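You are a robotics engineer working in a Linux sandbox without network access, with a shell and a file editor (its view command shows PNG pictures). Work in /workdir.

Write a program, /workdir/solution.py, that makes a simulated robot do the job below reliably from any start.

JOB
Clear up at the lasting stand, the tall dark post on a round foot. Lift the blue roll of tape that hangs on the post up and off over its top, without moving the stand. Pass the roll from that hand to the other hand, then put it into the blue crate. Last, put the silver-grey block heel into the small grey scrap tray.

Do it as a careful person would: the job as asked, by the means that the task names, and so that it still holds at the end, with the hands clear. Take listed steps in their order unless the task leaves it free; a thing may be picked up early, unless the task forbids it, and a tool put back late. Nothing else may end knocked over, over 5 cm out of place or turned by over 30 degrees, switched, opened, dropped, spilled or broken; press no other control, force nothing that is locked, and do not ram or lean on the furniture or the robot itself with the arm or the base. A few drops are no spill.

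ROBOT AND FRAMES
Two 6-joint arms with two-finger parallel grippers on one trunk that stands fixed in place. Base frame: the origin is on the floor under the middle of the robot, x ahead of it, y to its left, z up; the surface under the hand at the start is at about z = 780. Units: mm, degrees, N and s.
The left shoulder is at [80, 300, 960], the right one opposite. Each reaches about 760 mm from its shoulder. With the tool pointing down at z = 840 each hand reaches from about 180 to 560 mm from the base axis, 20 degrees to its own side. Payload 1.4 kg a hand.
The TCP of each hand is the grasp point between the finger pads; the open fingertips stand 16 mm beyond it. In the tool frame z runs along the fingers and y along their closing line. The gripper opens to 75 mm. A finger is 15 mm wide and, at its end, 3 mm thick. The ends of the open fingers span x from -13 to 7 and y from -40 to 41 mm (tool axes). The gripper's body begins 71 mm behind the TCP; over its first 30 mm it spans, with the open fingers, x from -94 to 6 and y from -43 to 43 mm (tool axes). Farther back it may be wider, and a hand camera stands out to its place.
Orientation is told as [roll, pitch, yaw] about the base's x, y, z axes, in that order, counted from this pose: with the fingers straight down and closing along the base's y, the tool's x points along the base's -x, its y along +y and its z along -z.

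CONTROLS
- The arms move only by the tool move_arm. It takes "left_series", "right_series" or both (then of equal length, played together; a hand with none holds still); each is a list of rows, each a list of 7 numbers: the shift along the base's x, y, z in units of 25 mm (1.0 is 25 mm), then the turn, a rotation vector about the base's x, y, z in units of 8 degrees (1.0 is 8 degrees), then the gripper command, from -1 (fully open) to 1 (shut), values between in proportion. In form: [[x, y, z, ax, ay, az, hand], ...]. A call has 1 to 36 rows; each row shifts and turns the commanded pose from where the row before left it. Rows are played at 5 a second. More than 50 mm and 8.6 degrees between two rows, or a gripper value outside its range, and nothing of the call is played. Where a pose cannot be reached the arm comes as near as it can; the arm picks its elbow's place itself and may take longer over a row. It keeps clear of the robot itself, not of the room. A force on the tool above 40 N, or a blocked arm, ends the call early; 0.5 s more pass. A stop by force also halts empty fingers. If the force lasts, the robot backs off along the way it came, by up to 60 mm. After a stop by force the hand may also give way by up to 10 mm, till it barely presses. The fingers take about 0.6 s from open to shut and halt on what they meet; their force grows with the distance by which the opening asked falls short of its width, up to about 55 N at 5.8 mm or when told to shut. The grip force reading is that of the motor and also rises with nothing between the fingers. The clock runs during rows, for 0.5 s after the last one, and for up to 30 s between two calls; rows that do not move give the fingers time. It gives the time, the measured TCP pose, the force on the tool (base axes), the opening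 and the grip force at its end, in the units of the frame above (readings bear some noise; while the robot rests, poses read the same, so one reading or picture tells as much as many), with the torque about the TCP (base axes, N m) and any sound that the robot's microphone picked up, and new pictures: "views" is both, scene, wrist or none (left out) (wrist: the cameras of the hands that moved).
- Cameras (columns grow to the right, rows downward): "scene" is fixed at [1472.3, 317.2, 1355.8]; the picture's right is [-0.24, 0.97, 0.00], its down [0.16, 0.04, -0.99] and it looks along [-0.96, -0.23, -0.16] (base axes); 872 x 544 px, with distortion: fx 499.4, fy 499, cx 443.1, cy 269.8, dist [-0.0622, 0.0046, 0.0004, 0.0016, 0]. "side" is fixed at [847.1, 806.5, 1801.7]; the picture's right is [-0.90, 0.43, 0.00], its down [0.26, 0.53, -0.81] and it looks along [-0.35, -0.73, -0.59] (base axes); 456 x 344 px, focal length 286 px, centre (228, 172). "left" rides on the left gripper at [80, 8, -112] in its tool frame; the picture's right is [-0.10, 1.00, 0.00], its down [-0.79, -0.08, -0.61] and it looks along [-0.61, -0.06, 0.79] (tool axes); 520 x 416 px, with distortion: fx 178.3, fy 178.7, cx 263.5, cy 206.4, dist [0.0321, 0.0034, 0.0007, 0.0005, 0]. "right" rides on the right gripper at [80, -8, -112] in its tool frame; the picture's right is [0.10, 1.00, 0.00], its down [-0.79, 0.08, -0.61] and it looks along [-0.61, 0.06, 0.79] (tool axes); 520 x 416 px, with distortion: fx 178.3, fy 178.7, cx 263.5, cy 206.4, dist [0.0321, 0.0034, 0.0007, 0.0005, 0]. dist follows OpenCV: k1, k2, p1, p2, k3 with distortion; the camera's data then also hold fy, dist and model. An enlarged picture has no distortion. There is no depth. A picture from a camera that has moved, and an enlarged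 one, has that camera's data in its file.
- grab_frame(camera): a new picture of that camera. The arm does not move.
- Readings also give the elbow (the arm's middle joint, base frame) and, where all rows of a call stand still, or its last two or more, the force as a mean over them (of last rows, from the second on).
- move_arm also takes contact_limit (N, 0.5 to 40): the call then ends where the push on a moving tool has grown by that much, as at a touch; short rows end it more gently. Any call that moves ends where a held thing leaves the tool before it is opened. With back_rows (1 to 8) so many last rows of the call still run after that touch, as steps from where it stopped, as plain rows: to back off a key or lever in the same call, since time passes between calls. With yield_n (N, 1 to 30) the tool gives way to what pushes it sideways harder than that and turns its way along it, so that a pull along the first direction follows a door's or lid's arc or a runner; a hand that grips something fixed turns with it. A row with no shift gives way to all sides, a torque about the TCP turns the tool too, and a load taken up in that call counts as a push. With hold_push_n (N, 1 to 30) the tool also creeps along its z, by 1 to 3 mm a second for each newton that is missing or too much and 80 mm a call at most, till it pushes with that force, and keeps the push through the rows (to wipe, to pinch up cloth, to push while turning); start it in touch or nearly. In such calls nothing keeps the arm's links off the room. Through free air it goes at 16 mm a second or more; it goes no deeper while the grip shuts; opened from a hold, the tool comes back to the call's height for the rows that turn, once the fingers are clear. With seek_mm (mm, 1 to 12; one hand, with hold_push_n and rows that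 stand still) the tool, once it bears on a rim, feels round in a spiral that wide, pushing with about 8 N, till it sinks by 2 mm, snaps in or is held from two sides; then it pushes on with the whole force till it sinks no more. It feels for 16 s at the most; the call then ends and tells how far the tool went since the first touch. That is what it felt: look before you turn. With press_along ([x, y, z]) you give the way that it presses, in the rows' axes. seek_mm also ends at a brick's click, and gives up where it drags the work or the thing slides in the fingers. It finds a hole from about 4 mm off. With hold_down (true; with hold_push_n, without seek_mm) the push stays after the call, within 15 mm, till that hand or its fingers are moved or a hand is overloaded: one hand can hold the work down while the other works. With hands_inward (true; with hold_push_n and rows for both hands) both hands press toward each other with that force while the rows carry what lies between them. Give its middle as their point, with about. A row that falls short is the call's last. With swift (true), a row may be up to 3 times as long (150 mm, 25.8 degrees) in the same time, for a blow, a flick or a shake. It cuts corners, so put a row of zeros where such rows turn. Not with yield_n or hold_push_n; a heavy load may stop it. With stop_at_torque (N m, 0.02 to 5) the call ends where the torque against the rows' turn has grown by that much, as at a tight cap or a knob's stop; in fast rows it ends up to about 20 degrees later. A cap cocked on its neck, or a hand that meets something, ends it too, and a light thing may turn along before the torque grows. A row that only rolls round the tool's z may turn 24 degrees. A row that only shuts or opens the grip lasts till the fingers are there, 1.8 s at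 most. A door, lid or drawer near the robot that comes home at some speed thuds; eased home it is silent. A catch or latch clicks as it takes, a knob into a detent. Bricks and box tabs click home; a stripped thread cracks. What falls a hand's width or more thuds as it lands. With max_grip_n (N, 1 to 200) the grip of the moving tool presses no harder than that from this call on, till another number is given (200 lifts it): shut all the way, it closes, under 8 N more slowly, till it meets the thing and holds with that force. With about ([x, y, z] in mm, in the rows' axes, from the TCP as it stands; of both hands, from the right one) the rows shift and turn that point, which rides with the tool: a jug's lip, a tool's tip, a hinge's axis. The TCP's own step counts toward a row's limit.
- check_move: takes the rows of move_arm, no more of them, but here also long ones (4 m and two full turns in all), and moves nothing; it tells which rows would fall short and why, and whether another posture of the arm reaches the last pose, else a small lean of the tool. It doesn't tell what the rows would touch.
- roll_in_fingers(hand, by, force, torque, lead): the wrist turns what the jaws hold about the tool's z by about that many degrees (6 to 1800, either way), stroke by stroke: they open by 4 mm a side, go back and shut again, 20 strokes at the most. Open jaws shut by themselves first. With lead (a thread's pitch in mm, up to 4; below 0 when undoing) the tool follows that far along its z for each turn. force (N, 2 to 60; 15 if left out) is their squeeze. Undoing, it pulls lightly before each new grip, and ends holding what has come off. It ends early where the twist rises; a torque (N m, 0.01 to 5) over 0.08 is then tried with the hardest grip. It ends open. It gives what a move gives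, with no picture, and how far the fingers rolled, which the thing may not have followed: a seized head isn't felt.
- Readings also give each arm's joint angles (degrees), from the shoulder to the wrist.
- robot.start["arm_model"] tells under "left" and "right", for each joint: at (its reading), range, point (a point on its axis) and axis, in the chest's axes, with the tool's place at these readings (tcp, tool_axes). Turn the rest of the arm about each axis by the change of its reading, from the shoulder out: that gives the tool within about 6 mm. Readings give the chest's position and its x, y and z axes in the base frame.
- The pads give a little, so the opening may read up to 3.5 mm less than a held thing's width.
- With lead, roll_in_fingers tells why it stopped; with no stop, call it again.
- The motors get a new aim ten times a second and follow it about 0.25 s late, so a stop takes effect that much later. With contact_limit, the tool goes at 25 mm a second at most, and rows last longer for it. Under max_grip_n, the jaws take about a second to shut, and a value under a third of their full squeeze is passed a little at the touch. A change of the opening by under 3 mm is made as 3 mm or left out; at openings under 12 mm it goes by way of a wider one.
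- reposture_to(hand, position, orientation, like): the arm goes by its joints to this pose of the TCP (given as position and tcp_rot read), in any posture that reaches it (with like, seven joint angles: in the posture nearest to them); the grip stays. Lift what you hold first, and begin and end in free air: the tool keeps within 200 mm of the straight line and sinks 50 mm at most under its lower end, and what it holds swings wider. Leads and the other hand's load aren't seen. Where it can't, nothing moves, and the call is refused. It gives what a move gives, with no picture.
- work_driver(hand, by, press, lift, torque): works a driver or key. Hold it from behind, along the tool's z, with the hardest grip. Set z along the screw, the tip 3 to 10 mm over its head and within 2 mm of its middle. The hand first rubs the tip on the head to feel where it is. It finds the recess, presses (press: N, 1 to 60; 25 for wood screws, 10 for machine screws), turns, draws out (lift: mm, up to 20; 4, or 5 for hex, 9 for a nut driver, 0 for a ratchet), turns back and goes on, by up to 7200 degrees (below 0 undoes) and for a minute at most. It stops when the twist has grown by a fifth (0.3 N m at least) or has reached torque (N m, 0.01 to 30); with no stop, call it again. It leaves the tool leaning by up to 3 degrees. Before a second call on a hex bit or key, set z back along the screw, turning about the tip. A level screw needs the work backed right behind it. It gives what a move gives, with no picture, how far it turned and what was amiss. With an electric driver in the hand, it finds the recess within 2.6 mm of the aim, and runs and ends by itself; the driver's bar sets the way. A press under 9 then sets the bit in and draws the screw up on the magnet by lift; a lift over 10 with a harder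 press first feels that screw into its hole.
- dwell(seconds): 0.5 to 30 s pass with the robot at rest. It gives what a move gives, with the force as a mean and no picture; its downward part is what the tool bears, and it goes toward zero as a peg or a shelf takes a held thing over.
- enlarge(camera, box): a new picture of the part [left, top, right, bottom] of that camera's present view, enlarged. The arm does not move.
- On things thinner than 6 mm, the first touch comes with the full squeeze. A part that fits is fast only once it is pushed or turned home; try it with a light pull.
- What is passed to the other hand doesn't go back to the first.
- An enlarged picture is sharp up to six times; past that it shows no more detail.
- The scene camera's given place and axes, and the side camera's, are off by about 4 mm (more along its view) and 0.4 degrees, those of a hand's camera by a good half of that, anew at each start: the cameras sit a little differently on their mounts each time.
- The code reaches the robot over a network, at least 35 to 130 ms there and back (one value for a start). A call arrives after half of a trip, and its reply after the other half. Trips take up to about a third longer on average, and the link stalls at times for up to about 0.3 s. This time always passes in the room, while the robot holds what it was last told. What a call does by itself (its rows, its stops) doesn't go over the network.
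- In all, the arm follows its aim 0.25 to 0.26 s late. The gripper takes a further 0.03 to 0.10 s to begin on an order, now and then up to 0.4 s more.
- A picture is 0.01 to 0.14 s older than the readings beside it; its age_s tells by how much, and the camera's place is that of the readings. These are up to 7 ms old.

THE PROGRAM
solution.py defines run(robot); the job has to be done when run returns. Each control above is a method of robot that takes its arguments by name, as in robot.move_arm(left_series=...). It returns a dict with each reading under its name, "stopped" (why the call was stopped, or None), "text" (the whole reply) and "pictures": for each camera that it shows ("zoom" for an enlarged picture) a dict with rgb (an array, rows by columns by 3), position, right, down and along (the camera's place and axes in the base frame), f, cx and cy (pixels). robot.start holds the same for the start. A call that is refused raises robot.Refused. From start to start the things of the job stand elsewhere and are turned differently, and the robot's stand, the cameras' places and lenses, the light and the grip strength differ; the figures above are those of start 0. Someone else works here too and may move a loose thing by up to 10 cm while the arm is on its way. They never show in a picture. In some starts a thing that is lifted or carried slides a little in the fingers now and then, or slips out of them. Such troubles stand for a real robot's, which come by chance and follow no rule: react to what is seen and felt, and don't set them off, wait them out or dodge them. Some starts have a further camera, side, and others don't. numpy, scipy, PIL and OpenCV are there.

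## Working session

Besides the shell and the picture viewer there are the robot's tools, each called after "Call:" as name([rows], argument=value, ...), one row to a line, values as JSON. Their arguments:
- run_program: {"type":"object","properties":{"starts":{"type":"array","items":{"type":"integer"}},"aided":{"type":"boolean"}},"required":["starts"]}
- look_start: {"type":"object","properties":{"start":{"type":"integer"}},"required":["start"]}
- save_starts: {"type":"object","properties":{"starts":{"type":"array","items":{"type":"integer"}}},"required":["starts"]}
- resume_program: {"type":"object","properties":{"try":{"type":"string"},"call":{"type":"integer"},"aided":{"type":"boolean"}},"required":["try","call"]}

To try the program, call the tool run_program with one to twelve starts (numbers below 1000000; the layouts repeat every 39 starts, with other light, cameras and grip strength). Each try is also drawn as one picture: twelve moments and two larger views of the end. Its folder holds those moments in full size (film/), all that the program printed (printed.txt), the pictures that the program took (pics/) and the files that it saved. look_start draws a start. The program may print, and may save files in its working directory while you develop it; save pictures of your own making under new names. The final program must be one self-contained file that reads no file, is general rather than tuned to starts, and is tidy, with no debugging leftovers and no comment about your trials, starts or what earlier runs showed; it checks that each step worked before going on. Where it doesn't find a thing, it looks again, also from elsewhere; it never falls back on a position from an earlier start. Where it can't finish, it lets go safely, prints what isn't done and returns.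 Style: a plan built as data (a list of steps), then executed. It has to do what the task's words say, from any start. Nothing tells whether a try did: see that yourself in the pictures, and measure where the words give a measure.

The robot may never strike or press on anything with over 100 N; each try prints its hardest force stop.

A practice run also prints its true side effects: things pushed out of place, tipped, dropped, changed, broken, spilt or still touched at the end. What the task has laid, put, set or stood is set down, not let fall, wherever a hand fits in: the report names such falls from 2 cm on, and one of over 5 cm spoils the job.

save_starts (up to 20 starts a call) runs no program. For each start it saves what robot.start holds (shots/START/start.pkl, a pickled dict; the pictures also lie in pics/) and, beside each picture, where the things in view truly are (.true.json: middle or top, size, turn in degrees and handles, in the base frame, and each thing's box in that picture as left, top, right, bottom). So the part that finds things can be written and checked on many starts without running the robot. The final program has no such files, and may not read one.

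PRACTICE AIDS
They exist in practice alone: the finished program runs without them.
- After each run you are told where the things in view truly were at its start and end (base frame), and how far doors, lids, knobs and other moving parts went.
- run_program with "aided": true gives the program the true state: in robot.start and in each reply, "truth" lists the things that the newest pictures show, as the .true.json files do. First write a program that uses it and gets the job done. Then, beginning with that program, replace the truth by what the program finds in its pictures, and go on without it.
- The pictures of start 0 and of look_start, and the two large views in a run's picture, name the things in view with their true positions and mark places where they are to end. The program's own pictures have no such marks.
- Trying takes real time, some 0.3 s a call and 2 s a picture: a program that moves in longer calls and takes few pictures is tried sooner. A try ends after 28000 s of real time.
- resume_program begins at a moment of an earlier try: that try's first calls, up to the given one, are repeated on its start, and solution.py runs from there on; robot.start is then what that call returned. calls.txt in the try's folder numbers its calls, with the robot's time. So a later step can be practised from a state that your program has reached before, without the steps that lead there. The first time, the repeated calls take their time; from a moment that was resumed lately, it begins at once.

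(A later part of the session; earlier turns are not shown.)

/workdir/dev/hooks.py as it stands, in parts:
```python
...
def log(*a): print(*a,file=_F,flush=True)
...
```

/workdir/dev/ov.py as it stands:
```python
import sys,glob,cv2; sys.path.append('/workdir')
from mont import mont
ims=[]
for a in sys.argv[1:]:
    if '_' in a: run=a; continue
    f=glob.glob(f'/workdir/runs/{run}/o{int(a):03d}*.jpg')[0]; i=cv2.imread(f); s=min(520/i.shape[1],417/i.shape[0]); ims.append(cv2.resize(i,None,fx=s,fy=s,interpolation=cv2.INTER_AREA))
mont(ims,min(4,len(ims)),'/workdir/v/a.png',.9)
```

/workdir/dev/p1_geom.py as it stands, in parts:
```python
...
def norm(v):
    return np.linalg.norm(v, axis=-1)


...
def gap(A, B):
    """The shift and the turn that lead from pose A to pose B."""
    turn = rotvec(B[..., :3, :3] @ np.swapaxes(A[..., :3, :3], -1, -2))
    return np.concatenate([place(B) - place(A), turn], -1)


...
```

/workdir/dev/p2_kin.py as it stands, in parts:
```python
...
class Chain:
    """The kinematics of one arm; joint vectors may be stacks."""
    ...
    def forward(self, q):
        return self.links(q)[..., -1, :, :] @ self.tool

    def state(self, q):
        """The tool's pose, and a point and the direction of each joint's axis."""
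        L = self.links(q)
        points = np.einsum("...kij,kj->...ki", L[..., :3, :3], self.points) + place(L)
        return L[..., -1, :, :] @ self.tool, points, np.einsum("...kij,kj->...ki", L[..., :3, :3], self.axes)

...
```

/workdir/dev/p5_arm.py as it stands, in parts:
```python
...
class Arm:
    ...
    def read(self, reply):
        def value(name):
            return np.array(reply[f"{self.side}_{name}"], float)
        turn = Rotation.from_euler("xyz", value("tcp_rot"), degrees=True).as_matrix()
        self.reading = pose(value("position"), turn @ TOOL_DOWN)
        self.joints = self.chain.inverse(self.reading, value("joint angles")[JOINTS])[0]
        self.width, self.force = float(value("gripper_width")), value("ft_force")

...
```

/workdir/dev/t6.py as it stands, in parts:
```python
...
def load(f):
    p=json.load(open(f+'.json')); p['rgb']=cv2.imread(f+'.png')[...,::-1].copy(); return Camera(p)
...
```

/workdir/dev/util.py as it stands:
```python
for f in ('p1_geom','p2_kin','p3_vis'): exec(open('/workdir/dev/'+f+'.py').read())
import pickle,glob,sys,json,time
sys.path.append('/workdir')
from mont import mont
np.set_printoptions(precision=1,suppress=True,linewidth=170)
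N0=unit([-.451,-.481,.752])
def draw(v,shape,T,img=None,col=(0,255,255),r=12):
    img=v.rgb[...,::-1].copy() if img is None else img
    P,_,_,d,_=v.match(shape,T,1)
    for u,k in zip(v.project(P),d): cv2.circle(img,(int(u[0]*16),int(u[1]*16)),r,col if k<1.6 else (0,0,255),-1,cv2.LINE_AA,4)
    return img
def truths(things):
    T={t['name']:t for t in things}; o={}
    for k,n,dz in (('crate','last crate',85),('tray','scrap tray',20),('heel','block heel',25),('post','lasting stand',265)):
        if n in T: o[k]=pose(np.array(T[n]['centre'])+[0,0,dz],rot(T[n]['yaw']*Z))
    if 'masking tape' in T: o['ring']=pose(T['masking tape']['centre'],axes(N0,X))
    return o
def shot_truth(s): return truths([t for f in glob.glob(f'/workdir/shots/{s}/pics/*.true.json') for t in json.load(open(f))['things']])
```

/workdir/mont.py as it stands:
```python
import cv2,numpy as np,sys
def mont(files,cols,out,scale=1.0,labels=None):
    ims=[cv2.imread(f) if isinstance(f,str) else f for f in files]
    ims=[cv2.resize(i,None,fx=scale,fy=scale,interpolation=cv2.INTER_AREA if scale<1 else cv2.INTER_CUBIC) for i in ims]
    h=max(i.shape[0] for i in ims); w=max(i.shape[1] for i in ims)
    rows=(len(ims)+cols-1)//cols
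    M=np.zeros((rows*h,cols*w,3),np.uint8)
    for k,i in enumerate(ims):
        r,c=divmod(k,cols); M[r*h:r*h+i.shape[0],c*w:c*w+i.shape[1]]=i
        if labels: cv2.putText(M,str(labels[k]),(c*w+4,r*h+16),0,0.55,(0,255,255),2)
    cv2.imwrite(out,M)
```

View /workdir/v/a.png

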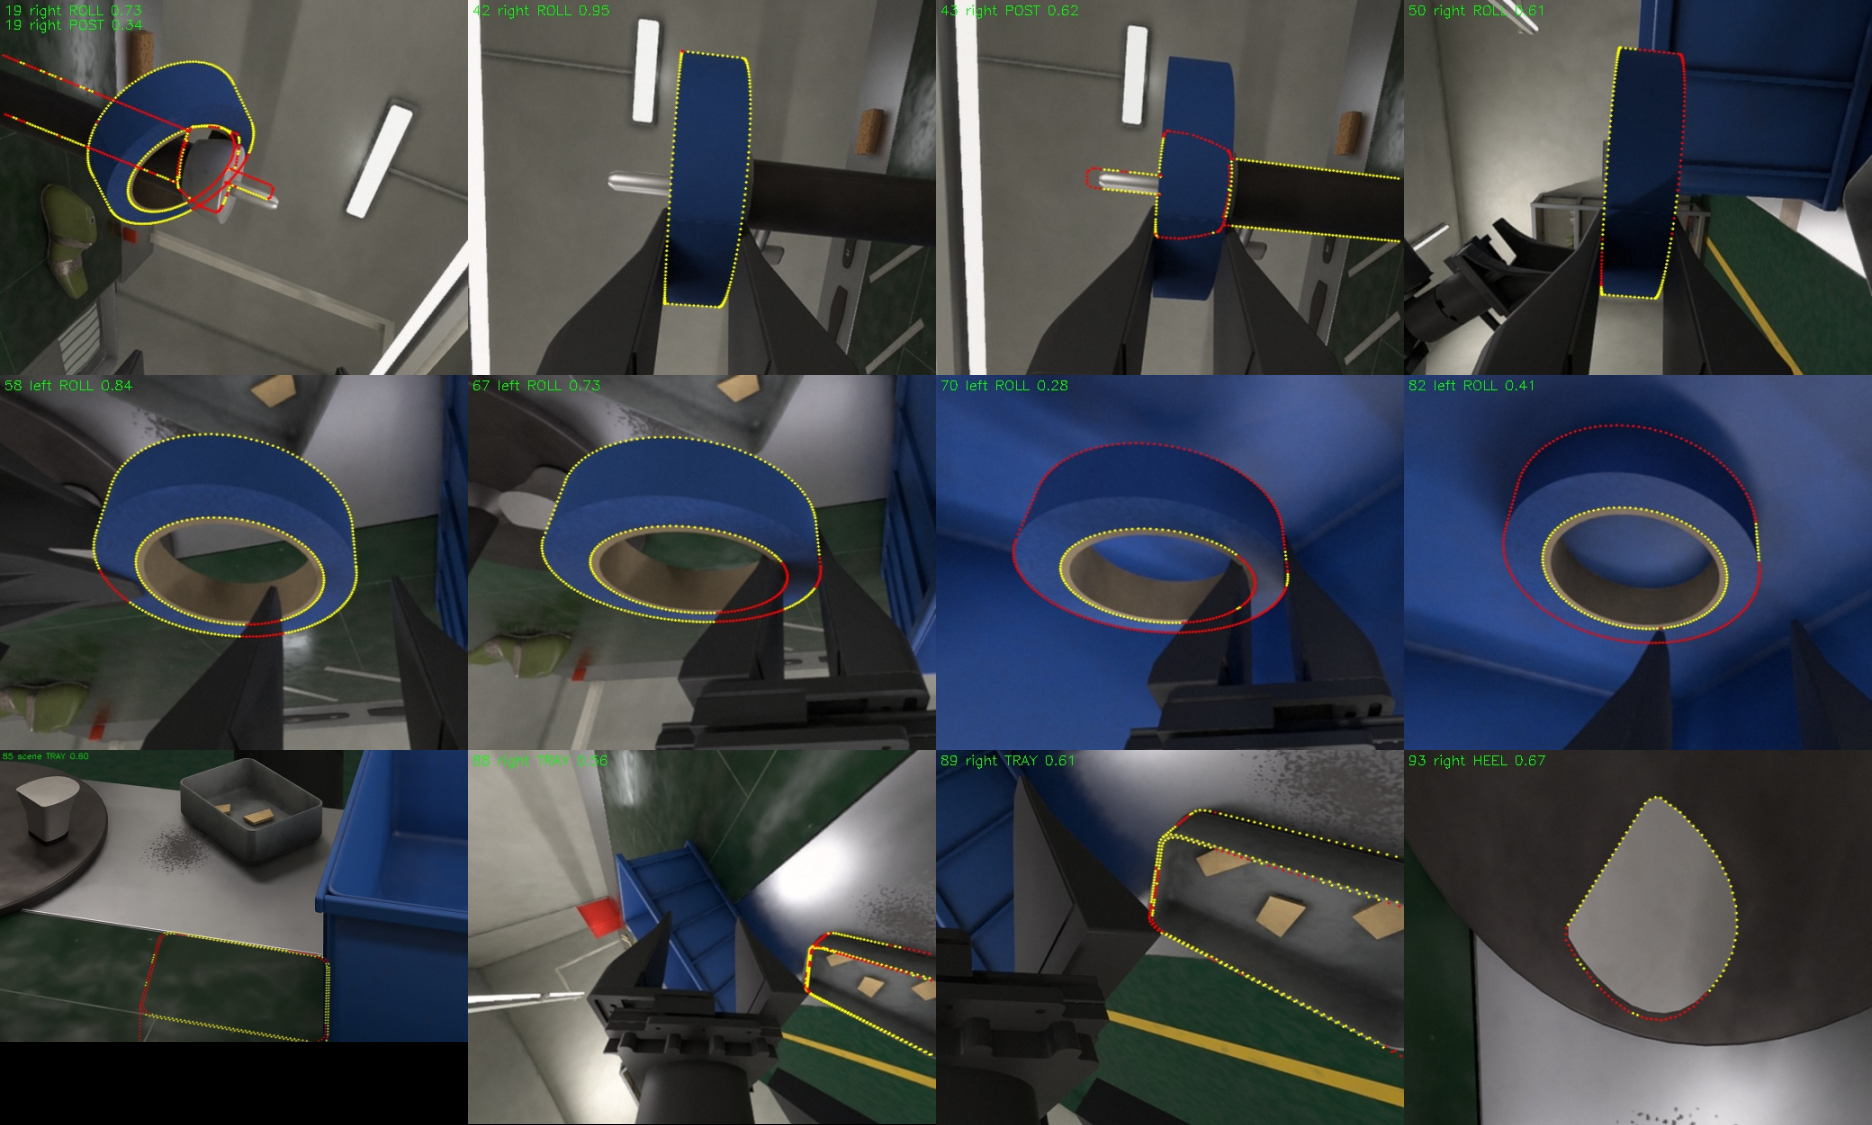

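```bash
cd /workdir/dev && ls ../runs/011_start9/o*.jpg | xargs -n1 basename | tr '\n' ' '; grep -E "see#(3|4)[0-9] " ../runs/011_start9/log.txt | cut -c1-170; python3 ov.py 011_start5 135 136 140 148 011_start9 52 61 50 57
```

```text
o005_CRATE.jpg o006_ROLL.jpg o007_ROLL.jpg o008_ROLL.jpg o009_ROLL.jpg o010_POST.jpg o012_CRATE.jpg o014_CRATE.jpg o017_CRATE.jpg o019_ROLL.jpg o021_ROLL.jpg o024_ROLL.jpg o028_ROLL.jpg o033_ROLL_POST.jpg o037_ROLL_POST.jpg o040_ROLL_POST.jpg o045_ROLL.jpg o047_ROLL.jpg o050_ROLL.jpg o052_ROLL.jpg o054_ROLL.jpg o057_ROLL.jpg o059_ROLL.jpg o061_ROLL.jpg o064_ROLL.jpg o068_ROLL.jpg o080_ROLL.jpg o082_ROLL.jpg o083_CRATE.jpg o095_ROLL.jpg o098_TRAY.jpg o099_TRAY.jpg o101_TRAY.jpg o103_HEEL.jpg o104_HEEL.jpg o105_HEEL.jpg o106_HEEL.jpg o107_HEEL.jpg o109_HEEL.jpg o112_HEEL.jpg o116_HEEL.jpg o122_HEEL.jpg o124_HEEL.jpg o125_TRAY.jpg o140_HEEL.jpg o141_HEEL.jpg o142_HEEL.jpg o144_HEEL.jpg o147_HEEL.jpg o151_HEEL.jpg o157_HEEL.jpg o159_HEEL.jpg o160_TRAY.jpg o179_HEEL.jpg o180_HEEL.jpg o181_HEEL.jpg o182_HEEL.jpg o183_HEEL.jpg o185_HEEL.jpg o188_HEEL.jpg o193_HEEL.jpg o194_HEEL.jpg o195_HEEL.jpg o196_HEEL.jpg   see#33 right check_hold<centre_on_post<lift_off ROLL 0.67 [ 564.1 -226.2 1227.7] n [-0.44, -0.45, 0.78] d [-0.3 -0.   0.3 -0.4 -0.6 -0.3]
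  see#33 right check_hold<centre_on_post<lift_off POST 0.40 [ 571.7 -227.9 1283.8] n [-0.06, -0.0, 1.0] d [10.   1.1 11.3  0.2 -3.4  0. ]
  see#37 right check_hold<centre_on_post<lift_off ROLL 0.81 [ 565.5 -226.8 1243.6] n [-0.2, -0.21, 0.96] d [ 0.7  0.3 -0.6  0.1  0.4 -0.9]
  see#37 right check_hold<centre_on_post<lift_off POST 0.30 [ 576.7 -226.4 1285.9] n [-0.06, 0.0, 1.0] d [15.   2.7 13.5 -0.1 -3.3  0. ]
  see#40 right check_hold<centre_on_post<lift_off ROLL 0.93 [ 561.3 -229.3 1258.5] n [0.02, 0.01, 1.0] d [-0.   0.2  0.4  0.1 -0.   0.7]
  see#40 right check_hold<centre_on_post<lift_off POST 0.49 [ 569.  -228.7 1274.8] n [-0.07, 0.0, 1.0] d [ 7.3  0.3  2.4 -0.2 -4.2  0. ]
  see#45 right check_hold<hand_over<run ROLL 0.92 [ 562.3 -230.  1353.4] n [0.0, 0.0, 1.0] d [-0.1  0.2  0.3  0.   0.   0.8]
  see#47 right check_hold<hand_over<run ROLL 0.87 [556.5 -51.3 919.3] n [0.07, 0.13, 0.99] d [-0.9 -0.3  0.6  0.9  0.2  2.1]
```

View /workdir/v/a.png

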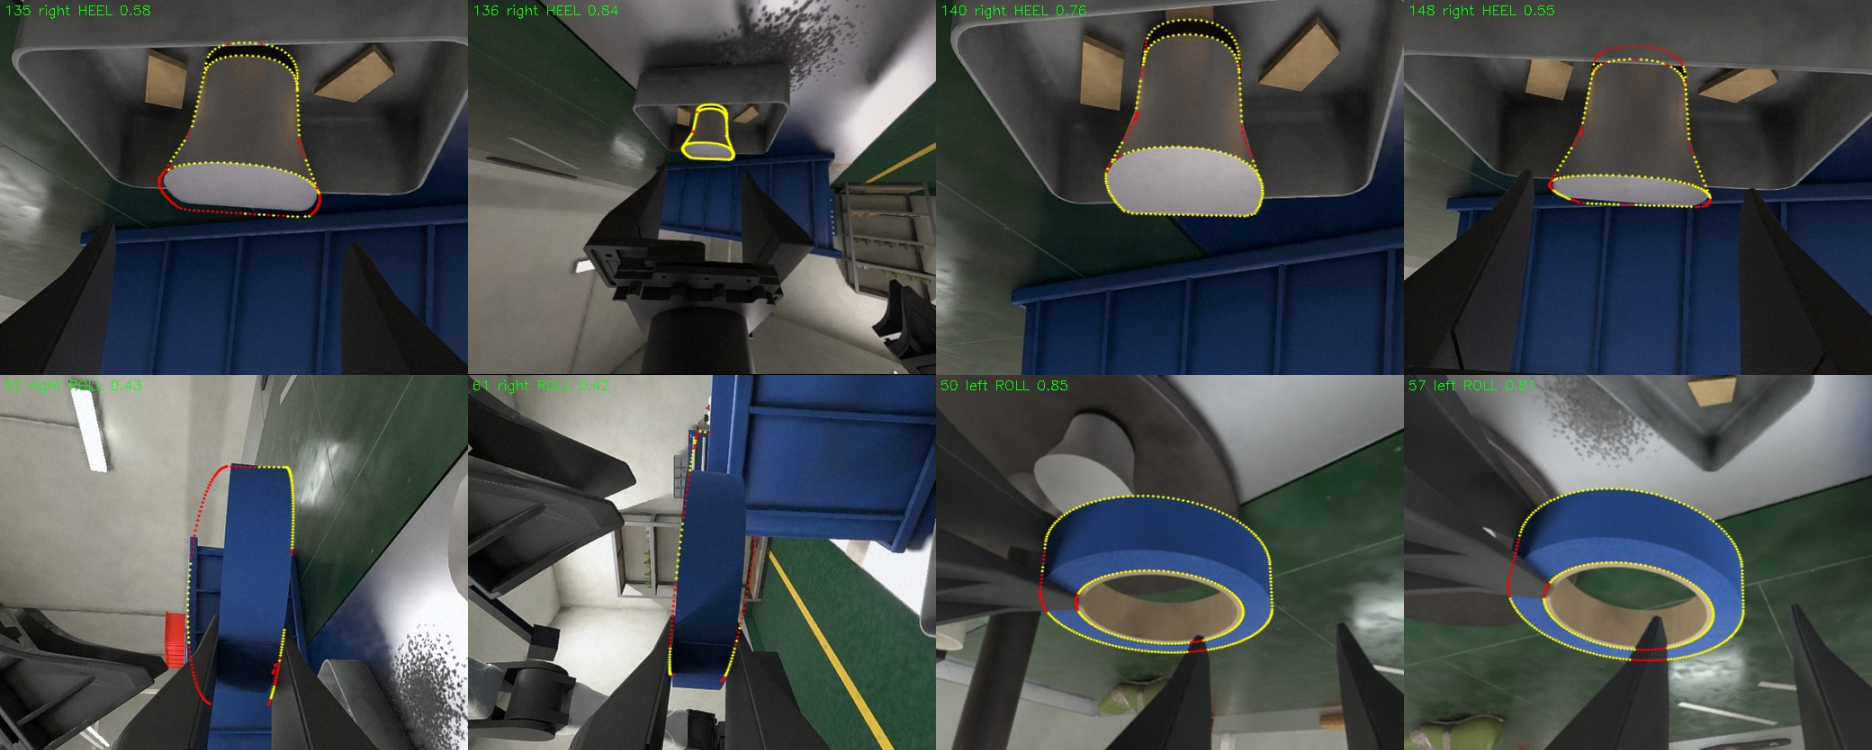

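```bash
cd /workdir/dev && cat > t18.py <<'E'
from util import *
st=pickle.load(open('/workdir/shots/0/start.pkl','rb')); K=Chain(st,'right'); print(K.low,K.high)
import re
for run,rng in (('011_start3',(18,42)),('011_start9',(44,70))):
    P,J=pickle.load(open(f'/workdir/runs/{run}/log.pkl','rb'))
    ns=[int(m[1]) for m in re.finditer(r'^#(\d+) ',open(f'/workdir/runs/{run}/log.txt').read(),re.M)]
    for n,j in zip(ns,J):
        if rng[0]<=n<=rng[1] and ('travel' in j[4] or n%3==0 or n>38 and n<42): print(run,n,j[0][0],j[2],j[4])
E
python3 t18.py; grep offset ../runs/011_start{3,5,9}/log.txt
```

```text
[-148.  -88.    2.  -88.    2. -118.] [173. 118. 175.  88. 178. 118.]
011_start3 18 r [-22.6   5.   54.1  49.4  38.9 -31.7] travel<travel<look_at
011_start3 21 r [ 33.    7.  103.1 -43.7 154.6 -68. ] travel<travel<grasp
011_start3 24 r [ 28.6  11.5  93.7 -32.3 153.4 -62.1] slide<grasp<take_hanging_roll
011_start3 27 r [ 25.   15.2  85.3 -23.2 150.9 -57.8] slide<grasp<take_hanging_roll
011_start3 30 r [ 22.5  17.6  81.5 -21.3 148.7 -56.4] set_opening<grasp<take_hanging_roll
011_start3 33 r [ 22.5  18.2  77.5 -13.9 148.3 -67.5] slide<lift_off<run
011_start3 36 r [ 22.6  19.3  71.4  -3.5 147.7 -81. ] slide<lift_off<run
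011_start3 39 r [ 22.5  20.5  63.7   4.1 147.5 -88.3] slide<lift_off<run
011_start3 40 r [ 22.4  21.6  58.8   8.1 147.5 -88.5] slide<lift_off<run
011_start3 41 r [ 22.4  25.1  48.1  15.3 147.5 -88.7] slide<lift_off<run
011_start9 46 r [ 32.4  31.2 136.7 -71.1  95.7 -96.5] travel<travel<hand_over
011_start9 48 l [  0.  -23.8 119.3  50.   89.6   0.5] set_opening<grasp<hand_over
011_start9 49 l [26.2 45.7 44.2 55.2 79.3 -0.2] travel<travel<grasp
011_start9 51 l [26.2 45.7 44.1 55.2 79.3 -0.2] set_opening<grasp<hand_over
011_start9 53 r [ 43.4  31.  130.4 -70.7  95.6 -90.2] travel<travel<hand_over
011_start9 56 l [23.9 37.4 44.2 74.  93.2  9.5] travel<travel<grasp
011_start9 60 r [ 26.   30.7 125.3 -62.9  28.9 -95.1] travel<travel<hand_over
011_start9 63 l [ 16.3  23.6  65.1  66.3  74.9 -16.6] travel<travel<grasp
011_start9 66 l [ 19.   23.7  65.8  64.5  78.2 -17. ] slide<grasp<hand_over
011_start9 69 l [ 20.4  25.7  69.7  59.4  80.4 -12.6] slide<grasp<hand_over
../runs/011_start3/log.txt:  offset left [ 0.3 -1.7 -1.2 -0.2  0.1 -0.7]
../runs/011_start3/log.txt:  offset left [ 0.6 -0.4 -1.  -1.9  0.6 -0.2]
../runs/011_start3/log.txt:  offset right [ 0.1  0.2  0.6  1.   0.3 -0.7]
../runs/011_start3/log.txt:  offset right [ 0.3  0.2  0.8  0.8  0.3 -0.6]
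../runs/011_start3/log.txt:  offset right [ 0.4  0.1  0.8  0.9  0.4 -0.6]
../runs/011_start5/log.txt:  offset left [ 0.2 -2.1 -0.9 -0.2  0.4 -0.9]
../runs/011_start5/log.txt:  offset left [ 0.2 -0.7 -1.  -2.1  0.5 -0.3]
../runs/011_start5/log.txt:  offset right [-0.8 -1.7 -0.9 -0.4 -1.5  3. ]
../runs/011_start5/log.txt:  offset right [-0.6 -2.2 -1.  -0.3 -0.8  4. ]
../runs/011_start5/log.txt:  offset right [-0.8 -2.  -0.9 -0.6 -1.1  4.2]
../runs/011_start9/log.txt:  offset left [ 0.1 -0.7 -0.   0.5  0.4 -0.8]
../runs/011_start9/log.txt:  offset left [ 0.2 -0.8  0.   0.2  0.7 -0.4]
../runs/011_start9/log.txt:  offset right [ 0.7  0.7  0.2 -0.  -1.3  1.5]
../runs/011_start9/log.txt:  offset right [ 0.7  0.5  0.2 -0.2 -0.8  2.4]
../runs/011_start9/log.txt:  offset right [ 0.5  0.8  0.1 -0.4 -1.1  2.4]
```

```bash
cd /workdir/dev && cat > t17.py <<'E'
from util import *
st=pickle.load(open('/workdir/shots/0/start.pkl','rb')); Ks={h:Chain(st,h) for h in('left','right')}
K=Ks['right']
for e in (10,14,20,30,40,45,50,55,60,70):
    _,p,_=K.state(np.array([0,0,e,0,90,0.])); print(e,round(norm(p[3]-p[1])),end=' | ')
print()
np.set_printoptions(precision=2)
for run in sorted(glob.glob('/workdir/runs/01[01]*')):
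    P,J=pickle.load(open(run+'/log.pkl','rb'))
    for h in('right','left'):
        j=[x for x in J if x[0]==h]; rows=[[] for _ in range(6)]
        for a,b in zip(j,j[1:]):
            if 'slide' not in b[4] or 'raise' in b[4]: continue
            d=b[2]-a[2]; lag=b[1]-b[2]
            for i in range(6):
                if abs(d[i])>.5: rows[i].append((np.sign(d[i]),lag[i]))
        o=[]
        for r in rows:
            r=np.array(r).reshape(-1,2); p,m=r[r[:,0]>0,1],r[r[:,0]<0,1]
            f=lambda v:'%5.2f±%.2f'%(v.mean(),v.std()) if len(v) else '    -     '
            o.append(f(p)+'/'+f(m))
        if h=='right': print(run[-7:],h[0],' '.join(o))
E
python3 t17.py
```

```text
10 516 | 14 516 | 20 515 | 30 511 | 40 503 | 45 497 | 50 491 | 55 483 | 60 475 | 70 455 | 
_start1 r  0.09±0.03/-0.22±0.13  0.38±0.20/-0.68±0.23  0.14±0.23/-0.87±0.40  0.47±0.52/-0.28±0.28  0.69±0.01/-0.27±0.22  0.29±0.21/-0.59±0.15
start14 r     -     /-0.23±0.12  0.16±0.18/-1.04±0.35  0.68±0.37/-0.55±0.36  0.40±0.92/-0.47±0.45  0.21±0.00/-0.54±0.24  0.26±0.02/-0.30±0.16
start35 r     -     /-0.28±0.05  0.28±0.78/-1.52±0.73  1.70±1.71/-0.11±1.37 -0.61±1.00/-0.92±0.87     -     /-0.46±0.25  0.29±0.28/-0.64±0.25
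_start2 r -0.07±0.20/-0.25±0.16  0.29±0.29/-0.90±0.51  0.72±0.33/-0.59±0.16 -0.19±1.00/-0.25±0.39  0.23±0.31/-0.21±0.19  0.14±0.08/-0.46±0.28
_start3 r     -     /-0.19±0.08  0.32±0.28/    -       0.17±0.00/-0.30±0.39 -0.13±0.69/-1.33±0.00     -     /-0.27±0.26  0.40±0.38/-0.45±0.16
_start4 r  0.30±0.09/-0.22±0.12  0.29±0.25/-0.94±0.29  0.43±0.21/-0.73±0.50  0.35±0.68/-0.16±0.41  0.36±0.10/-0.33±0.22  0.29±0.23/-0.55±0.20
_start5 r  0.20±0.06/-0.23±0.08  0.67±0.31/-0.86±0.18  0.10±0.40/-0.68±0.53  0.19±0.64/-0.25±0.34  0.30±0.10/-0.48±0.22  0.41±0.18/-0.38±0.18
_start6 r  0.42±0.09/-0.20±0.13  0.37±0.20/-0.72±0.21  0.19±0.17/-0.71±0.22  0.25±0.94/-0.19±0.25  0.57±0.34/-0.30±0.31  0.30±0.17/-0.58±0.18
_start7 r  0.29±0.05/-0.12±0.10  0.32±0.18/-1.00±0.20  0.31±0.29/-0.91±0.34  0.59±0.47/-0.31±0.33  0.56±0.15/-0.28±0.17  0.63±0.18/-0.22±0.28
_start8 r  0.25±0.10/-0.24±0.07  0.40±0.14/-0.99±0.10  0.11±0.09/-0.86±0.27  0.28±0.88/-0.07±0.40  0.67±0.00/-0.35±0.14  0.29±0.26/-0.63±0.34
_start9 r  0.17±0.06/-0.16±0.07  0.50±0.25/-1.02±0.63  0.68±0.56/-0.46±0.34  0.21±0.74/-0.49±0.57  0.16±0.00/-0.35±0.18  0.16±0.16/-0.37±0.23
```

```bash
cd /workdir/dev && cat > t19.py <<'E'
from util import *
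st=pickle.load(open('/workdir/shots/0/start.pkl','rb')); Ks={h:Chain(st,h) for h in('left','right')}
D=[]
for run in sorted(glob.glob('/workdir/runs/01[01]*')):
    P,J=pickle.load(open(run+'/log.pkl','rb'))
    for h in('right','left'): D.append((h,[x for x in J if x[0]==h]))
def ev(F,show=False):
    E=[];W=[]
    for h,j in D:
        play=np.zeros(6); K=Ks[h]
        for a,b in zip(j,j[1:]):
            new=np.clip(play+b[1]-a[1],-F,F)
            if 'slide' in b[4] and 'raise' not in b[4]:
                pred=b[1]-(a[1]-a[2])-(new-play)
                E.append(gap(K.forward(b[2]),K.forward(pred))); W.append(b[4].split('<')[1]+('*' if 'slide' not in a[4] else ''))
            play=new
    E=norm(np.array(E)[:,:3]); W=np.array(W)
    print(F,'rms %.1f p90 %.1f max %.1f'%(np.sqrt((E**2).mean()),np.percentile(E,90),E.max()),' '.join('%s %.1f'%(w,np.sqrt((E[W==w]**2).mean())) for w in sorted(set(W))))
F=np.array([.23,.63,.55,.25,.37,.42])
for s in (0,.5,.75,1,1.25): ev(F*s)
E
python3 t19.py
```

```text
[0. 0. 0. 0. 0. 0.] rms 5.0 p90 7.4 max 21.8 grasp 2.8 grasp* 6.0 let_go 3.0 let_go* 10.8 lift_off 2.5 lift_off* 2.1 pick_up* 15.6 set_down 4.5 set_down* 7.0 settle 2.8
[0.1 0.3 0.3 0.1 0.2 0.2] rms 4.6 p90 6.8 max 20.9 grasp 2.4 grasp* 4.0 let_go 3.0 let_go* 12.0 lift_off 2.6 lift_off* 2.7 pick_up* 10.6 set_down 4.1 set_down* 7.5 settle 2.8
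[0.2 0.5 0.4 0.2 0.3 0.3] rms 4.4 p90 7.0 max 22.1 grasp 2.4 grasp* 3.6 let_go 3.1 let_go* 10.9 lift_off 2.7 lift_off* 4.0 pick_up* 7.8 set_down 4.4 set_down* 8.3 settle 3.1
[0.2 0.6 0.6 0.2 0.4 0.4] rms 4.4 p90 7.2 max 23.7 grasp 2.5 grasp* 3.9 let_go 3.1 let_go* 9.8 lift_off 3.0 lift_off* 5.3 pick_up* 5.4 set_down 4.7 set_down* 9.4 settle 3.1
[0.3 0.8 0.7 0.3 0.5 0.5] rms 4.7 p90 7.3 max 24.5 grasp 2.8 grasp* 4.7 let_go 3.2 let_go* 9.0 lift_off 3.4 lift_off* 6.6 pick_up* 3.8 set_down 5.2 set_down* 10.5 settle 3.1
```

```bash
cd /workdir/runs && for r in 011_start{2,6,7,9}; do echo $r; grep -E -B1 -A4 "set_opening<let_go" $r/log.txt | grep '^#' | cut -c1-160 | sed 's/<set_down//;s/<put_into//' | head -12; done
```

```text
011_start2
#58 t113 l set_opening<grasp<hand_over 0 [533.6  28.4 962.7] lag [-0.7  3.2 -1.9  0.8  0.7 -1.2] F [-5.3  1.6  0.2] w 16.5
#59 t115 r set_opening<let_go<hand_over 0 [488.9 -75.1 951.1] lag [ 1.2 -2.3  3.8  0.3 -1.   0.1] F [0.6 0.3 0.8] w 54.5
#60 t116 r slide<let_go<hand_over 2 [488.1 -87.  950.1] lag [-1.  -2.2  4.9  0.5 -0.4  0.3] F [ 2.9  1.  -2.7] w 54.5
#61 t118 r slide<let_go<hand_over 2 [ 480.8 -104.3  951.8] lag [-1.5 -2.   5.1  0.2 -0.4  0. ] F [ 2.9  1.1 -3.3] w 54.5
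#62 t120 r slide<let_go<hand_over 4 [ 471.1 -137.   956.2] lag [-3.  -2.4  2.1  0.1 -0.5 -0. ] F [ 2.5  0.7 -3.1] w 54.5
#63 t121 l hand_over<run<run 0 [531.5  30.7 961.5] lag [ 1.4  0.9 -0.9  0.1  0.2 -0.3] F [-5.1  2.   0.6] w 16.5
#78 t149 l lower_till_borne 1 [642.7 263.  812.6] lag [ 1.2 -0.6 -3.2  0.  -0.  -0.2] F [ 2.2 -0.1  2.4] w 16.2
#79 t150 l set_opening<let_go 0 [642.6 262.6 812.5] lag [ 1.3 -0.2 -3.1 -0.1 -0.  -0.2] F [2.1 1.  1.1] w 40.3
#80 t152 l slide<let_go 2 [639.7 263.7 812.7] lag [-1.1 -0.3  7.4 -0.1  0.  -0.4] F [ 8.2  0.5 -1.4] w 40.3
#81 t154 l slide<let_go 3 [628.5 263.9 838.9] lag [-1.1  0.6  7.5  0.1 -0.2 -0.2] F [ 5.2 -0.6 -1.5] w 40.3
#82 t155 l slide<let_go 4 [612.3 265.7 870. ] lag [-1.5  1.8  7.3  0.2 -0.4 -0.1] F [ 6.6 -1.1 -0.6] w 40.3
#123 t219 r lower_till_borne 1 [457.3  11.8 827.4] lag [-1.7 -3.2 -5.7 -0.6  0.5 -0.2] F [ 0.  -0.4  1.4] w 58.6
011_start6
#60 t114 l set_opening<grasp<hand_over 0 [ 452.5   52.8 1003.7] lag [-1.8 -0.1 -5.4  1.1  0.2 -2.7] F [ 0.  -1.7  1.8] w 16.5
#61 t115 r set_opening<let_go<hand_over 0 [ 402.9  -34.2 1022. ] lag [ 0.5  1.2  2.4  0.1 -0.2  0.3] F [-0.1  0.5  2.7] w 54.6
#62 t117 r slide<let_go<hand_over 2 [ 399.4  -43.6 1019.5] lag [-1.  -1.6 -0.9 -0.1  0.5 -0. ] F [ 1.8  2.7 -0.3] w 54.6
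#63 t118 r slide<let_go<hand_over 3 [ 390.3  -62.  1019.1] lag [-1.9 -1.9 -1.3 -0.3  0.5  0.3] F [ 1.6  2.3 -1.3] w 54.6
#64 t120 r slide<let_go<hand_over 4 [ 373.   -93.  1023.9] lag [-1.5 -1.8 -1.9 -0.5  0.2  0.2] F [2.6 1.6 0.3] w 54.6
#65 t121 l hand_over<run<run 0 [ 451.6   55.5 1001.5] lag [-1.  -2.8 -3.  -0.3  0.8 -0.7] F [-2.2  1.4 -0.4] w 16.2
#83 t149 l lower_till_borne 1 [623.1 165.  802.9] lag [ 3.4 -2.6  2.5 -0.5 -0.8 -0.1] F [ 0.7  0.  -0.2] w 16.1
#84 t151 l set_opening<let_go 0 [623.1 165.  802.9] lag [ 3.4 -2.6  2.5 -0.5 -0.8 -0.1] F [-2.9  0.6  0.2] w 40.0
#85 t152 l slide<let_go 2 [620.5 166.1 806.7] lag [ 0.4 -2.4  9.3 -0.6 -0.9 -0.1] F [ 8.2 -2.4 -0.5] w 40.0
#86 t154 l slide<let_go 3 [606.3 169.2 828.2] lag [ 3.3 -3.1 10.4 -0.5 -1.  -0. ] F [-1.8  1.3 -0.3] w 40.0
#87 t156 l slide<let_go 4 [596.7 171.1 862.2] lag [-0.2 -1.9  8.1 -0.3 -0.6  0. ] F [ 4.6 -0.4 -0.3] w 40.0
#127 t215 r lower_till_borne 1 [ 468.2 -170.7  822.4] lag [-3.  -0.2 -3.3 -0.7  0.9  0.2] F [-1.1 -1.2  0.9] w 58.3
011_start7
#59 t113 l set_opening<grasp<hand_over 0 [487.4  22.8 952.8] lag [-0.5  0.8  2.2  0.2 -0.2 -0.9] F [ 0.5 -1.2  0.7] w 17.1
#60 t114 r set_opening<let_go<hand_over 0 [446.9 -60.9 959.6] lag [ 0.2  0.4  4.3  0.  -0.9  0. ] F [-1.5  0.  -0.1] w 54.5
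#61 t116 r slide<let_go<hand_over 2 [444.6 -71.3 957.2] lag [-1.2 -1.2  3.9  0.1 -0.2 -0.1] F [ 0.3  1.7 -2.5] w 54.5
#62 t117 r slide<let_go<hand_over 2 [435.3 -90.4 959.4] lag [ 0.  -0.2  3.9  0.  -0.5  0. ] F [ 0.8  0.7 -1.1] w 54.5
#63 t119 r slide<let_go<hand_over 4 [ 425.2 -122.3  965.4] lag [-1.6  0.4  2.7 -0.1 -0.2  0.3] F [ 1.8  1.1 -1. ] w 54.5
#64 t120 l hand_over<run<run 0 [485.9  24.3 951.9] lag [ 1.  -0.6  3.1 -0.2 -0.5 -0.5] F [-0.5  0.2 -1.1] w 17.1
#83 t152 l lower_till_borne 1 [640.2 257.5 806.9] lag [ -1.7  -0.5 -14.1  -0.2   0.3   0.2] F [ 3.7 -0.5  5.5] w 16.9
#84 t154 l set_opening<let_go 0 [640.1 258.2 807.4] lag [ -1.6  -1.2 -14.6  -0.3   0.3   0.2] F [-1.8  1.6 -0.7] w 40.1
#85 t156 l slide<let_go 2 [640.  257.6 806.5] lag [-7.2 -0.8 -3.8 -0.3  1.2  0.2] F [ 5.4 -0.6  1.3] w 40.1
#86 t157 l slide<let_go 4 [620.8 259.1 824.2] lag [-2.7 -1.   4.9 -0.2  0.2  0.1] F [ 6.3  0.4 -1.5] w 40.1
#87 t159 l slide<let_go 5 [605.7 260.2 861.1] lag [-0.5 -0.6  7.  -0.2 -0.6  0.1] F [ 6.3  0.5 -1. ] w 40.1
#129 t222 r lower_till_borne 1 [419.2 -53.5 831.7] lag [-5.  -3.3 -5.5 -0.7  0.9 -0.1] F [0.8 3.4 0. ] w 58.5
011_start9
#72 t142 l set_opening<grasp<hand_over 0 [481.  121.4 984.7] lag [-1.  -0.8 -7.4  0.5  0.7 -0.9] F [0.4 0.  2.1] w 18.8
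#73 t144 r set_opening<let_go<hand_over 0 [450.9  36.3 979.7] lag [-0.9  1.4 10.4  0.8 -1.4  0.4] F [-0.9 -0.5 -1.8] w 54.6
#74 t145 r slide<let_go<hand_over 2 [451.6  27.1 980. ] lag [-2.6 -1.6  3.5  0.2 -0.2  0.2] F [ 1.8  1.8 -2.2] w 54.6
#75 t147 r slide<let_go<hand_over 3 [449.4   5.7 973.4] lag [-2.6 -1.2  3.8  0.1 -0.5  0.3] F [ 3.   1.7 -1.3] w 54.6
#76 t148 r slide<let_go<hand_over 4 [447.9 -28.9 974.2] lag [-1.8 -1.2  4.5  0.3 -0.7  0.1] F [ 0.4  0.8 -2.8] w 54.6
#77 t149 l hand_over<run<run 0 [481.  122.4 983.6] lag [-1.  -1.8 -6.3  0.3  0.8 -0.5] F [-1.1  1.3  0.5] w 18.5
#90 t176 l lower_till_borne 1 [629.1 391.5 813. ] lag [-0.4  1.1 -3.4 -0.4 -0.1  0.1] F [-2.8 -0.4 -0.8] w 18.5
#91 t178 l set_opening<let_go 0 [629.2 391.3 813. ] lag [-0.5  1.3 -3.4 -0.3  0.1  0.1] F [-2.8 -0.6  0.6] w 40.5
#92 t179 l slide<let_go 2 [623.1 389.2 810.3] lag [ 1.6 -0.5  9.7  0.1 -0.9 -0.1] F [ 7.4  0.7 -1.6] w 40.5
#93 t181 l slide<let_go 4 [620.  382.7 840.7] lag [ 0.6 -2.1  8.3  0.3 -0.9 -0. ] F [ 8.3  1.8 -0.8] w 40.5
#94 t183 l slide<let_go 4 [608.6 368.3 870.7] lag [-1.  -1.5  7.4  0.3 -0.6 -0.1] F [ 7.9  1.2 -0.8] w 40.5
#135 t251 r lower_till_borne 1 [501.6 101.4 824.3] lag [-2.9 -3.1 -6.  -0.7  0.8 -0. ] F [1.  1.4 0.8] w 58.8
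```

```bash
cd /workdir/runs && sed -n '/^#66 /,/^#84 /p' 011_start6/log.txt | cut -c1-175| sed 's/<set_down//;s/<put_into//'; grep -E "see#.*ROLL 0.[345]" 011_start{5,6,8}/log.txt | cut -c1-180; cd ../dev; ls ../runs/011_start5/o*ROLL.jpg | xargs -n1 basename | tr '\n' ' '
```

```text
#66 t129 r travel<travel<fold 32 [ 318.3 -299.3 1011.7] lag [ 0.8 -0.8  3.9  0.1 -0.5 -0.4] F [ 0.   0.8 -3.3] w 54.6
  see#67 left check_hold ROLL 0.69 [424.6  17.2 998.6] n [-0.01, 0.18, 0.98] d [ 0.1  1.3 -0.8 -1.1 -0.2 -0.4]
#68 t135 l travel<travel 20 [618.1 169.6 866.8] lag [ 4.2 -1.  -0.8  0.  -0.5 -0.3] F [-4.5  1.4 -0.5] w 16.1
  see#69 left check_hold ROLL 0.65 [605.5 125.6 858.7] n [0.01, 0.0, 1.0] d [ 0.   0.3  1.1 -0.  -0.2  0.2]
  see#70 scene sight<spot CRATE 0.85 [586.6 149.3 952.8] n [0.01, -0.0, 1.0] d [-1.6 -2.4  2.6 -0.2  0.6  2.8]
#71 t137 l slide 2 [623.5 166.7 852.4] lag [ 1.6 -2.  -3.9 -0.1 -0.2 -0.3] F [2.1 0.4 0.4] w 16.1
#72 t138 l slide 2 [616.3 167.3 820.6] lag [ 5.9 -3.4 11.2 -0.6 -1.6 -0.2] F [ 1.4 -0.1 -0.7] w 16.1
#73 t139 l slide 1 [620.5 166.3 821.6] lag [ 6.2 -3.9 13.  -0.8 -1.9 -0.1] F [-0.5  0.8 -2.2] w 16.1
#74 t140 l lower_till_borne 1 [622.5 165.6 821.4] lag [ 4.2 -3.3  9.1 -0.7 -1.4 -0.1] F [15.8 -2.7 -1.3] w 16.1
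#75 t141 l lower_till_borne 1 [621.8 166.  817. ] lag [ 4.8 -3.6  9.5 -0.7 -1.5 -0.1] F [ 6.4 -0.9 -1.2] w 16.1
#76 t142 l lower_till_borne 1 [622.7 165.5 815.5] lag [ 3.9 -3.1  7.  -0.7 -1.3 -0.1] F [ 5.8 -1.  -0.1] w 16.1
#77 t143 l lower_till_borne 1 [622.8 165.  812.7] lag [ 3.8 -2.6  5.7 -0.6 -1.1 -0.1] F [ 5.  -1.  -0.2] w 16.1
#78 t144 l lower_till_borne 1 [622.7 165.6 808.4] lag [ 3.8 -3.2  6.  -0.6 -1.1 -0.1] F [ 6.3 -0.7 -0.4] w 16.1
#79 t145 l lower_till_borne 1 [622.8 165.4 806.1] lag [ 3.7 -3.   4.3 -0.6 -1.  -0.1] F [ 3.4 -1.4 -0.2] w 16.1
#80 t146 l lower_till_borne 1 [623.  165.3 802.9] lag [ 3.5 -2.9  3.5 -0.6 -0.9 -0.1] F [ 6.4 -1.2  0.6] w 16.1
#81 t147 l lower_till_borne 1 [623.1 165.  802.6] lag [ 3.4 -2.6 -0.2 -0.5 -0.8 -0.1] F [ 7.3 -1.1  2.7] w 16.1
#82 t148 l lower_till_borne 1 [623.4 165.2 802.4] lag [ 3.1 -2.8 -4.  -0.5 -0.8 -0.1] F [ 8.5 -2.9  2.3] w 16.1
#83 t149 l lower_till_borne 1 [623.1 165.  802.9] lag [ 3.4 -2.6  2.5 -0.5 -0.8 -0.1] F [ 0.7  0.  -0.2] w 16.1
#84 t151 l set_opening<let_go 0 [623.1 165.  802.9] lag [ 3.4 -2.6  2.5 -0.5 -0.8 -0.1] F [-2.9  0.6  0.2] w 40.0
011_start5/log.txt:  see#19 right sight<spot<calibrate ROLL 0.32 [ 568.3 -350.6 1227.6] n [0.28, 0.57, -0.77] d [  3.  -10.5  -3.    3.4   6.1   8.2]
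011_start5/log.txt:  see#20 right search<spot<calibrate ROLL 0.56 [ 570.2 -353.1 1229.8] n [0.02, -0.7, 0.72] d [-9.7  1.1  3.5 40.6 56.3 54.7]
011_start5/log.txt:  see#21 right sight<search<spot ROLL 0.52 [ 571.2 -353.6 1229. ] n [0.01, -0.69, 0.72] d [ 1.  -0.5 -0.8 -0.4 -1.8  1.2]
011_start5/log.txt:  see#50 right check_hold<hand_over<run ROLL 0.37 [547.7 -26.3 928.1] n [-0.12, -0.11, 0.99] d [-1.6  6.3  8.7  9.8 -7.   0.9]
011_start5/log.txt:  see#70 left check_hold<set_down<put_into ROLL 0.59 [675.4 247.  856.2] n [0.01, -0.01, 1.0] d [-3.2 -0.4  1.9  0.5 -0.1  0.7]
011_start6/log.txt:  see#19 right sight<spot<calibrate ROLL 0.42 [ 508.1 -445.1 1235.8] n [0.53, 0.44, -0.72] d [-3.7  4.   1.5  0.4 -1.9 -5.1]
011_start6/log.txt:  see#21 right sight<search<spot ROLL 0.43 [ 507.5 -444.5 1235.6] n [-0.53, -0.44, 0.72] d [-2.1  1.4 -0.3 -0.4 -0.7  0.5]
011_start8/log.txt:  see#46 right check_hold<hand_over<run ROLL 0.40 [483.4 -25.8 947.2] n [0.05, 0.0, 1.0] d [ 4.7 -9.6  5.2  3.2 -1.4 -2.8]
o006_ROLL.jpg o007_ROLL.jpg o017_ROLL.jpg o019_ROLL.jpg o020_ROLL.jpg o021_ROLL.jpg o023_ROLL.jpg o026_ROLL.jpg o030_ROLL.jpg o047_ROLL.jpg o050_ROLL.jpg o053_ROLL.jpg o057_ROLL.jpg o068_ROLL.jpg o070_ROLL.jpg o088_ROLL.jpg 
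```

```bash
cd /workdir/dev && cat > t20.py <<'E'
from util import *
import re
st=pickle.load(open('/workdir/shots/0/start.pkl','rb')); Ks={h:Chain(st,h) for h in('left','right')}
R=[]
for run in sorted(glob.glob('/workdir/runs/'+sys.argv[1]+'*')):
    P,J=pickle.load(open(run+'/log.pkl','rb'))
    ns=[int(m[1]) for m in re.finditer(r'^#(\d+) ',open(f'{run}/log.txt').read(),re.M)]
    last={}
    for n,j in zip(ns,J):
        K=Ks[j[0]]; g=gap(K.forward(j[2]),K.forward(j[1]))
        if j[0] in last and 'borne' not in j[4] and 'opening' not in j[4]: R.append((norm(g[:3]),run[-7:],n,j[0][0],g[:3],j[1]-j[2],j[2].round(),(j[1]-last[j[0]]).round(),j[4][:26]))
        last[j[0]]=j[1]
R.sort(key=lambda r:-r[0]); print(len(R),np.percentile([r[0] for r in R],[50,90,99]))
for r in R[:16]: print(*r[1:])
E
python3 t20.py 01
```

```text
759 [ 4.4  9.2 15.9]
_start9 53 r [ 0.1  3.7 29.5] [ 0.2 -1.3 -0.9 -2.9 -0.4 -0.4] [ 43.  31. 130. -71.  96. -90.] [11. -2. -7. -0.  0.  6.] travel<travel<hand_over
_start1 69 l [ 6.7 -1.  16.7] [ 0.1 -1.8  0.5 -1.4  0.2  0.3] [ 3. 63. 41. 44. 89. -2.] [ 0. -1.  2. -2.  0.  0.] slide<set_down<put_into
_start1 68 l [ 6.6 -0.5 16.2] [ 0.  -1.1 -0.8 -0.4  0.1  0.4] [ 3. 64. 41. 46. 88. -3.] [ 0. -0.  6. -6.  0.  2.] slide<set_down<put_into
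_start9 60 r [-0.2  1.5 17.3] [ 0.1 -1.3 -0.5 -1.1 -0.1 -0.1] [ 26.  31. 125. -63.  29. -95.] [-17.  -0.  -5.  10. -66.  -5.] travel<travel<hand_over
_start1 70 l [ 5.3 -0.5 16.4] [ 0.  -1.9  0.8 -1.3  0.   0.1] [ 3. 63. 44. 40. 89. -2.] [ 0. -0.  3. -3.  0. -0.] slide<set_down<put_into
_start7 70 l [ 5.6 -1.9 16.2] [ 0.1 -1.6  0.  -0.5 -0.2  0.4] [ 3. 63. 47. 44. 89. -1.] [  1.  -3.  12. -10.   0.   1.] slide<set_down<put_into
start14 70 l [ 5.   1.  15.8] [-0.1 -1.1 -0.4 -0.2 -0.4 -0.2] [-4. 73. 34. 32. 82. -5.] [-0. -2.  5. -5. -0. -0.] slide<set_down<put_into
start35 109 r [ 3.5 -1.9 15.5] [-0.2 -1.3 -0.8  0.6  0.  -0.3] [  7.  47.  70.  38. 118.  40.] [ 0. -3. -6.  9.  0. -0.] slide<pick_up<put_into
_start7 71 l [ 5.7 -2.3 14.7] [ 0.1 -1.9  1.  -1.5 -0.1  0.4] [ 3. 63. 47. 43. 89. -1.] [ 0. -1.  2. -2.  0.  0.] slide<set_down<put_into
_start6 73 l [ 6.2 -3.9 13. ] [ 0.1 -0.7 -0.8 -0.5 -0.3  0.2] [13. 62. 46. 41. 89. -0.] [ 0. -0.  1. -2. -0.  0.] slide<set_down<put_into
_start9 161 r [ 0.9  1.9 14.5] [-0.1 -2.6  2.7 -2.2 -0.7 -0.1] [ 34.  63.  43.  47.  51. -52.] [ 0. -2.  7. -6. -0.  0.] slide<set_down<put_into
start14 117 r [ 2.6  0.4 14.3] [-0.1 -1.6  0.4 -0.  -0.1 -0.1] [31. 61. 54. 29. 89.  1.] [-0. -3.  4. -1. -0. -0.] slide<let_go<set_down
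_start1 130 r [ 3.5  1.9 13.9] [ 0.1 -0.7 -1.5  1.   0.7  0.1] [ 40.  49.  61.  53. 127.  68.] [ 3. -3. -2.  7.  1.  3.] slide<let_go<set_down
_start9 121 r [ 3.2  1.9 13.7] [-0.  -1.4 -0.5  0.2 -0.1  0. ] [ 30.  45.  75.  42. 136.  57.] [-0. -4. -5.  9. -0. -0.] slide<pick_up<put_into
_start9 156 r [ 2.1  3.9 13.3] [ 0.2 -0.8 -0.9  0.2  0.1  0. ] [ 35.  65.  39.  48.  55. -40.] [ 0. -2. -8. 10.  0.  0.] slide<pick_up<put_into
_start9 162 r [ 0.7  2.2 13.7] [-0.1 -1.7  1.  -0.9 -0.8  0.1] [ 34.  61.  48.  42.  51. -52.] [-0. -1.  3. -4. -0.  0.] slide<set_down<put_into
```

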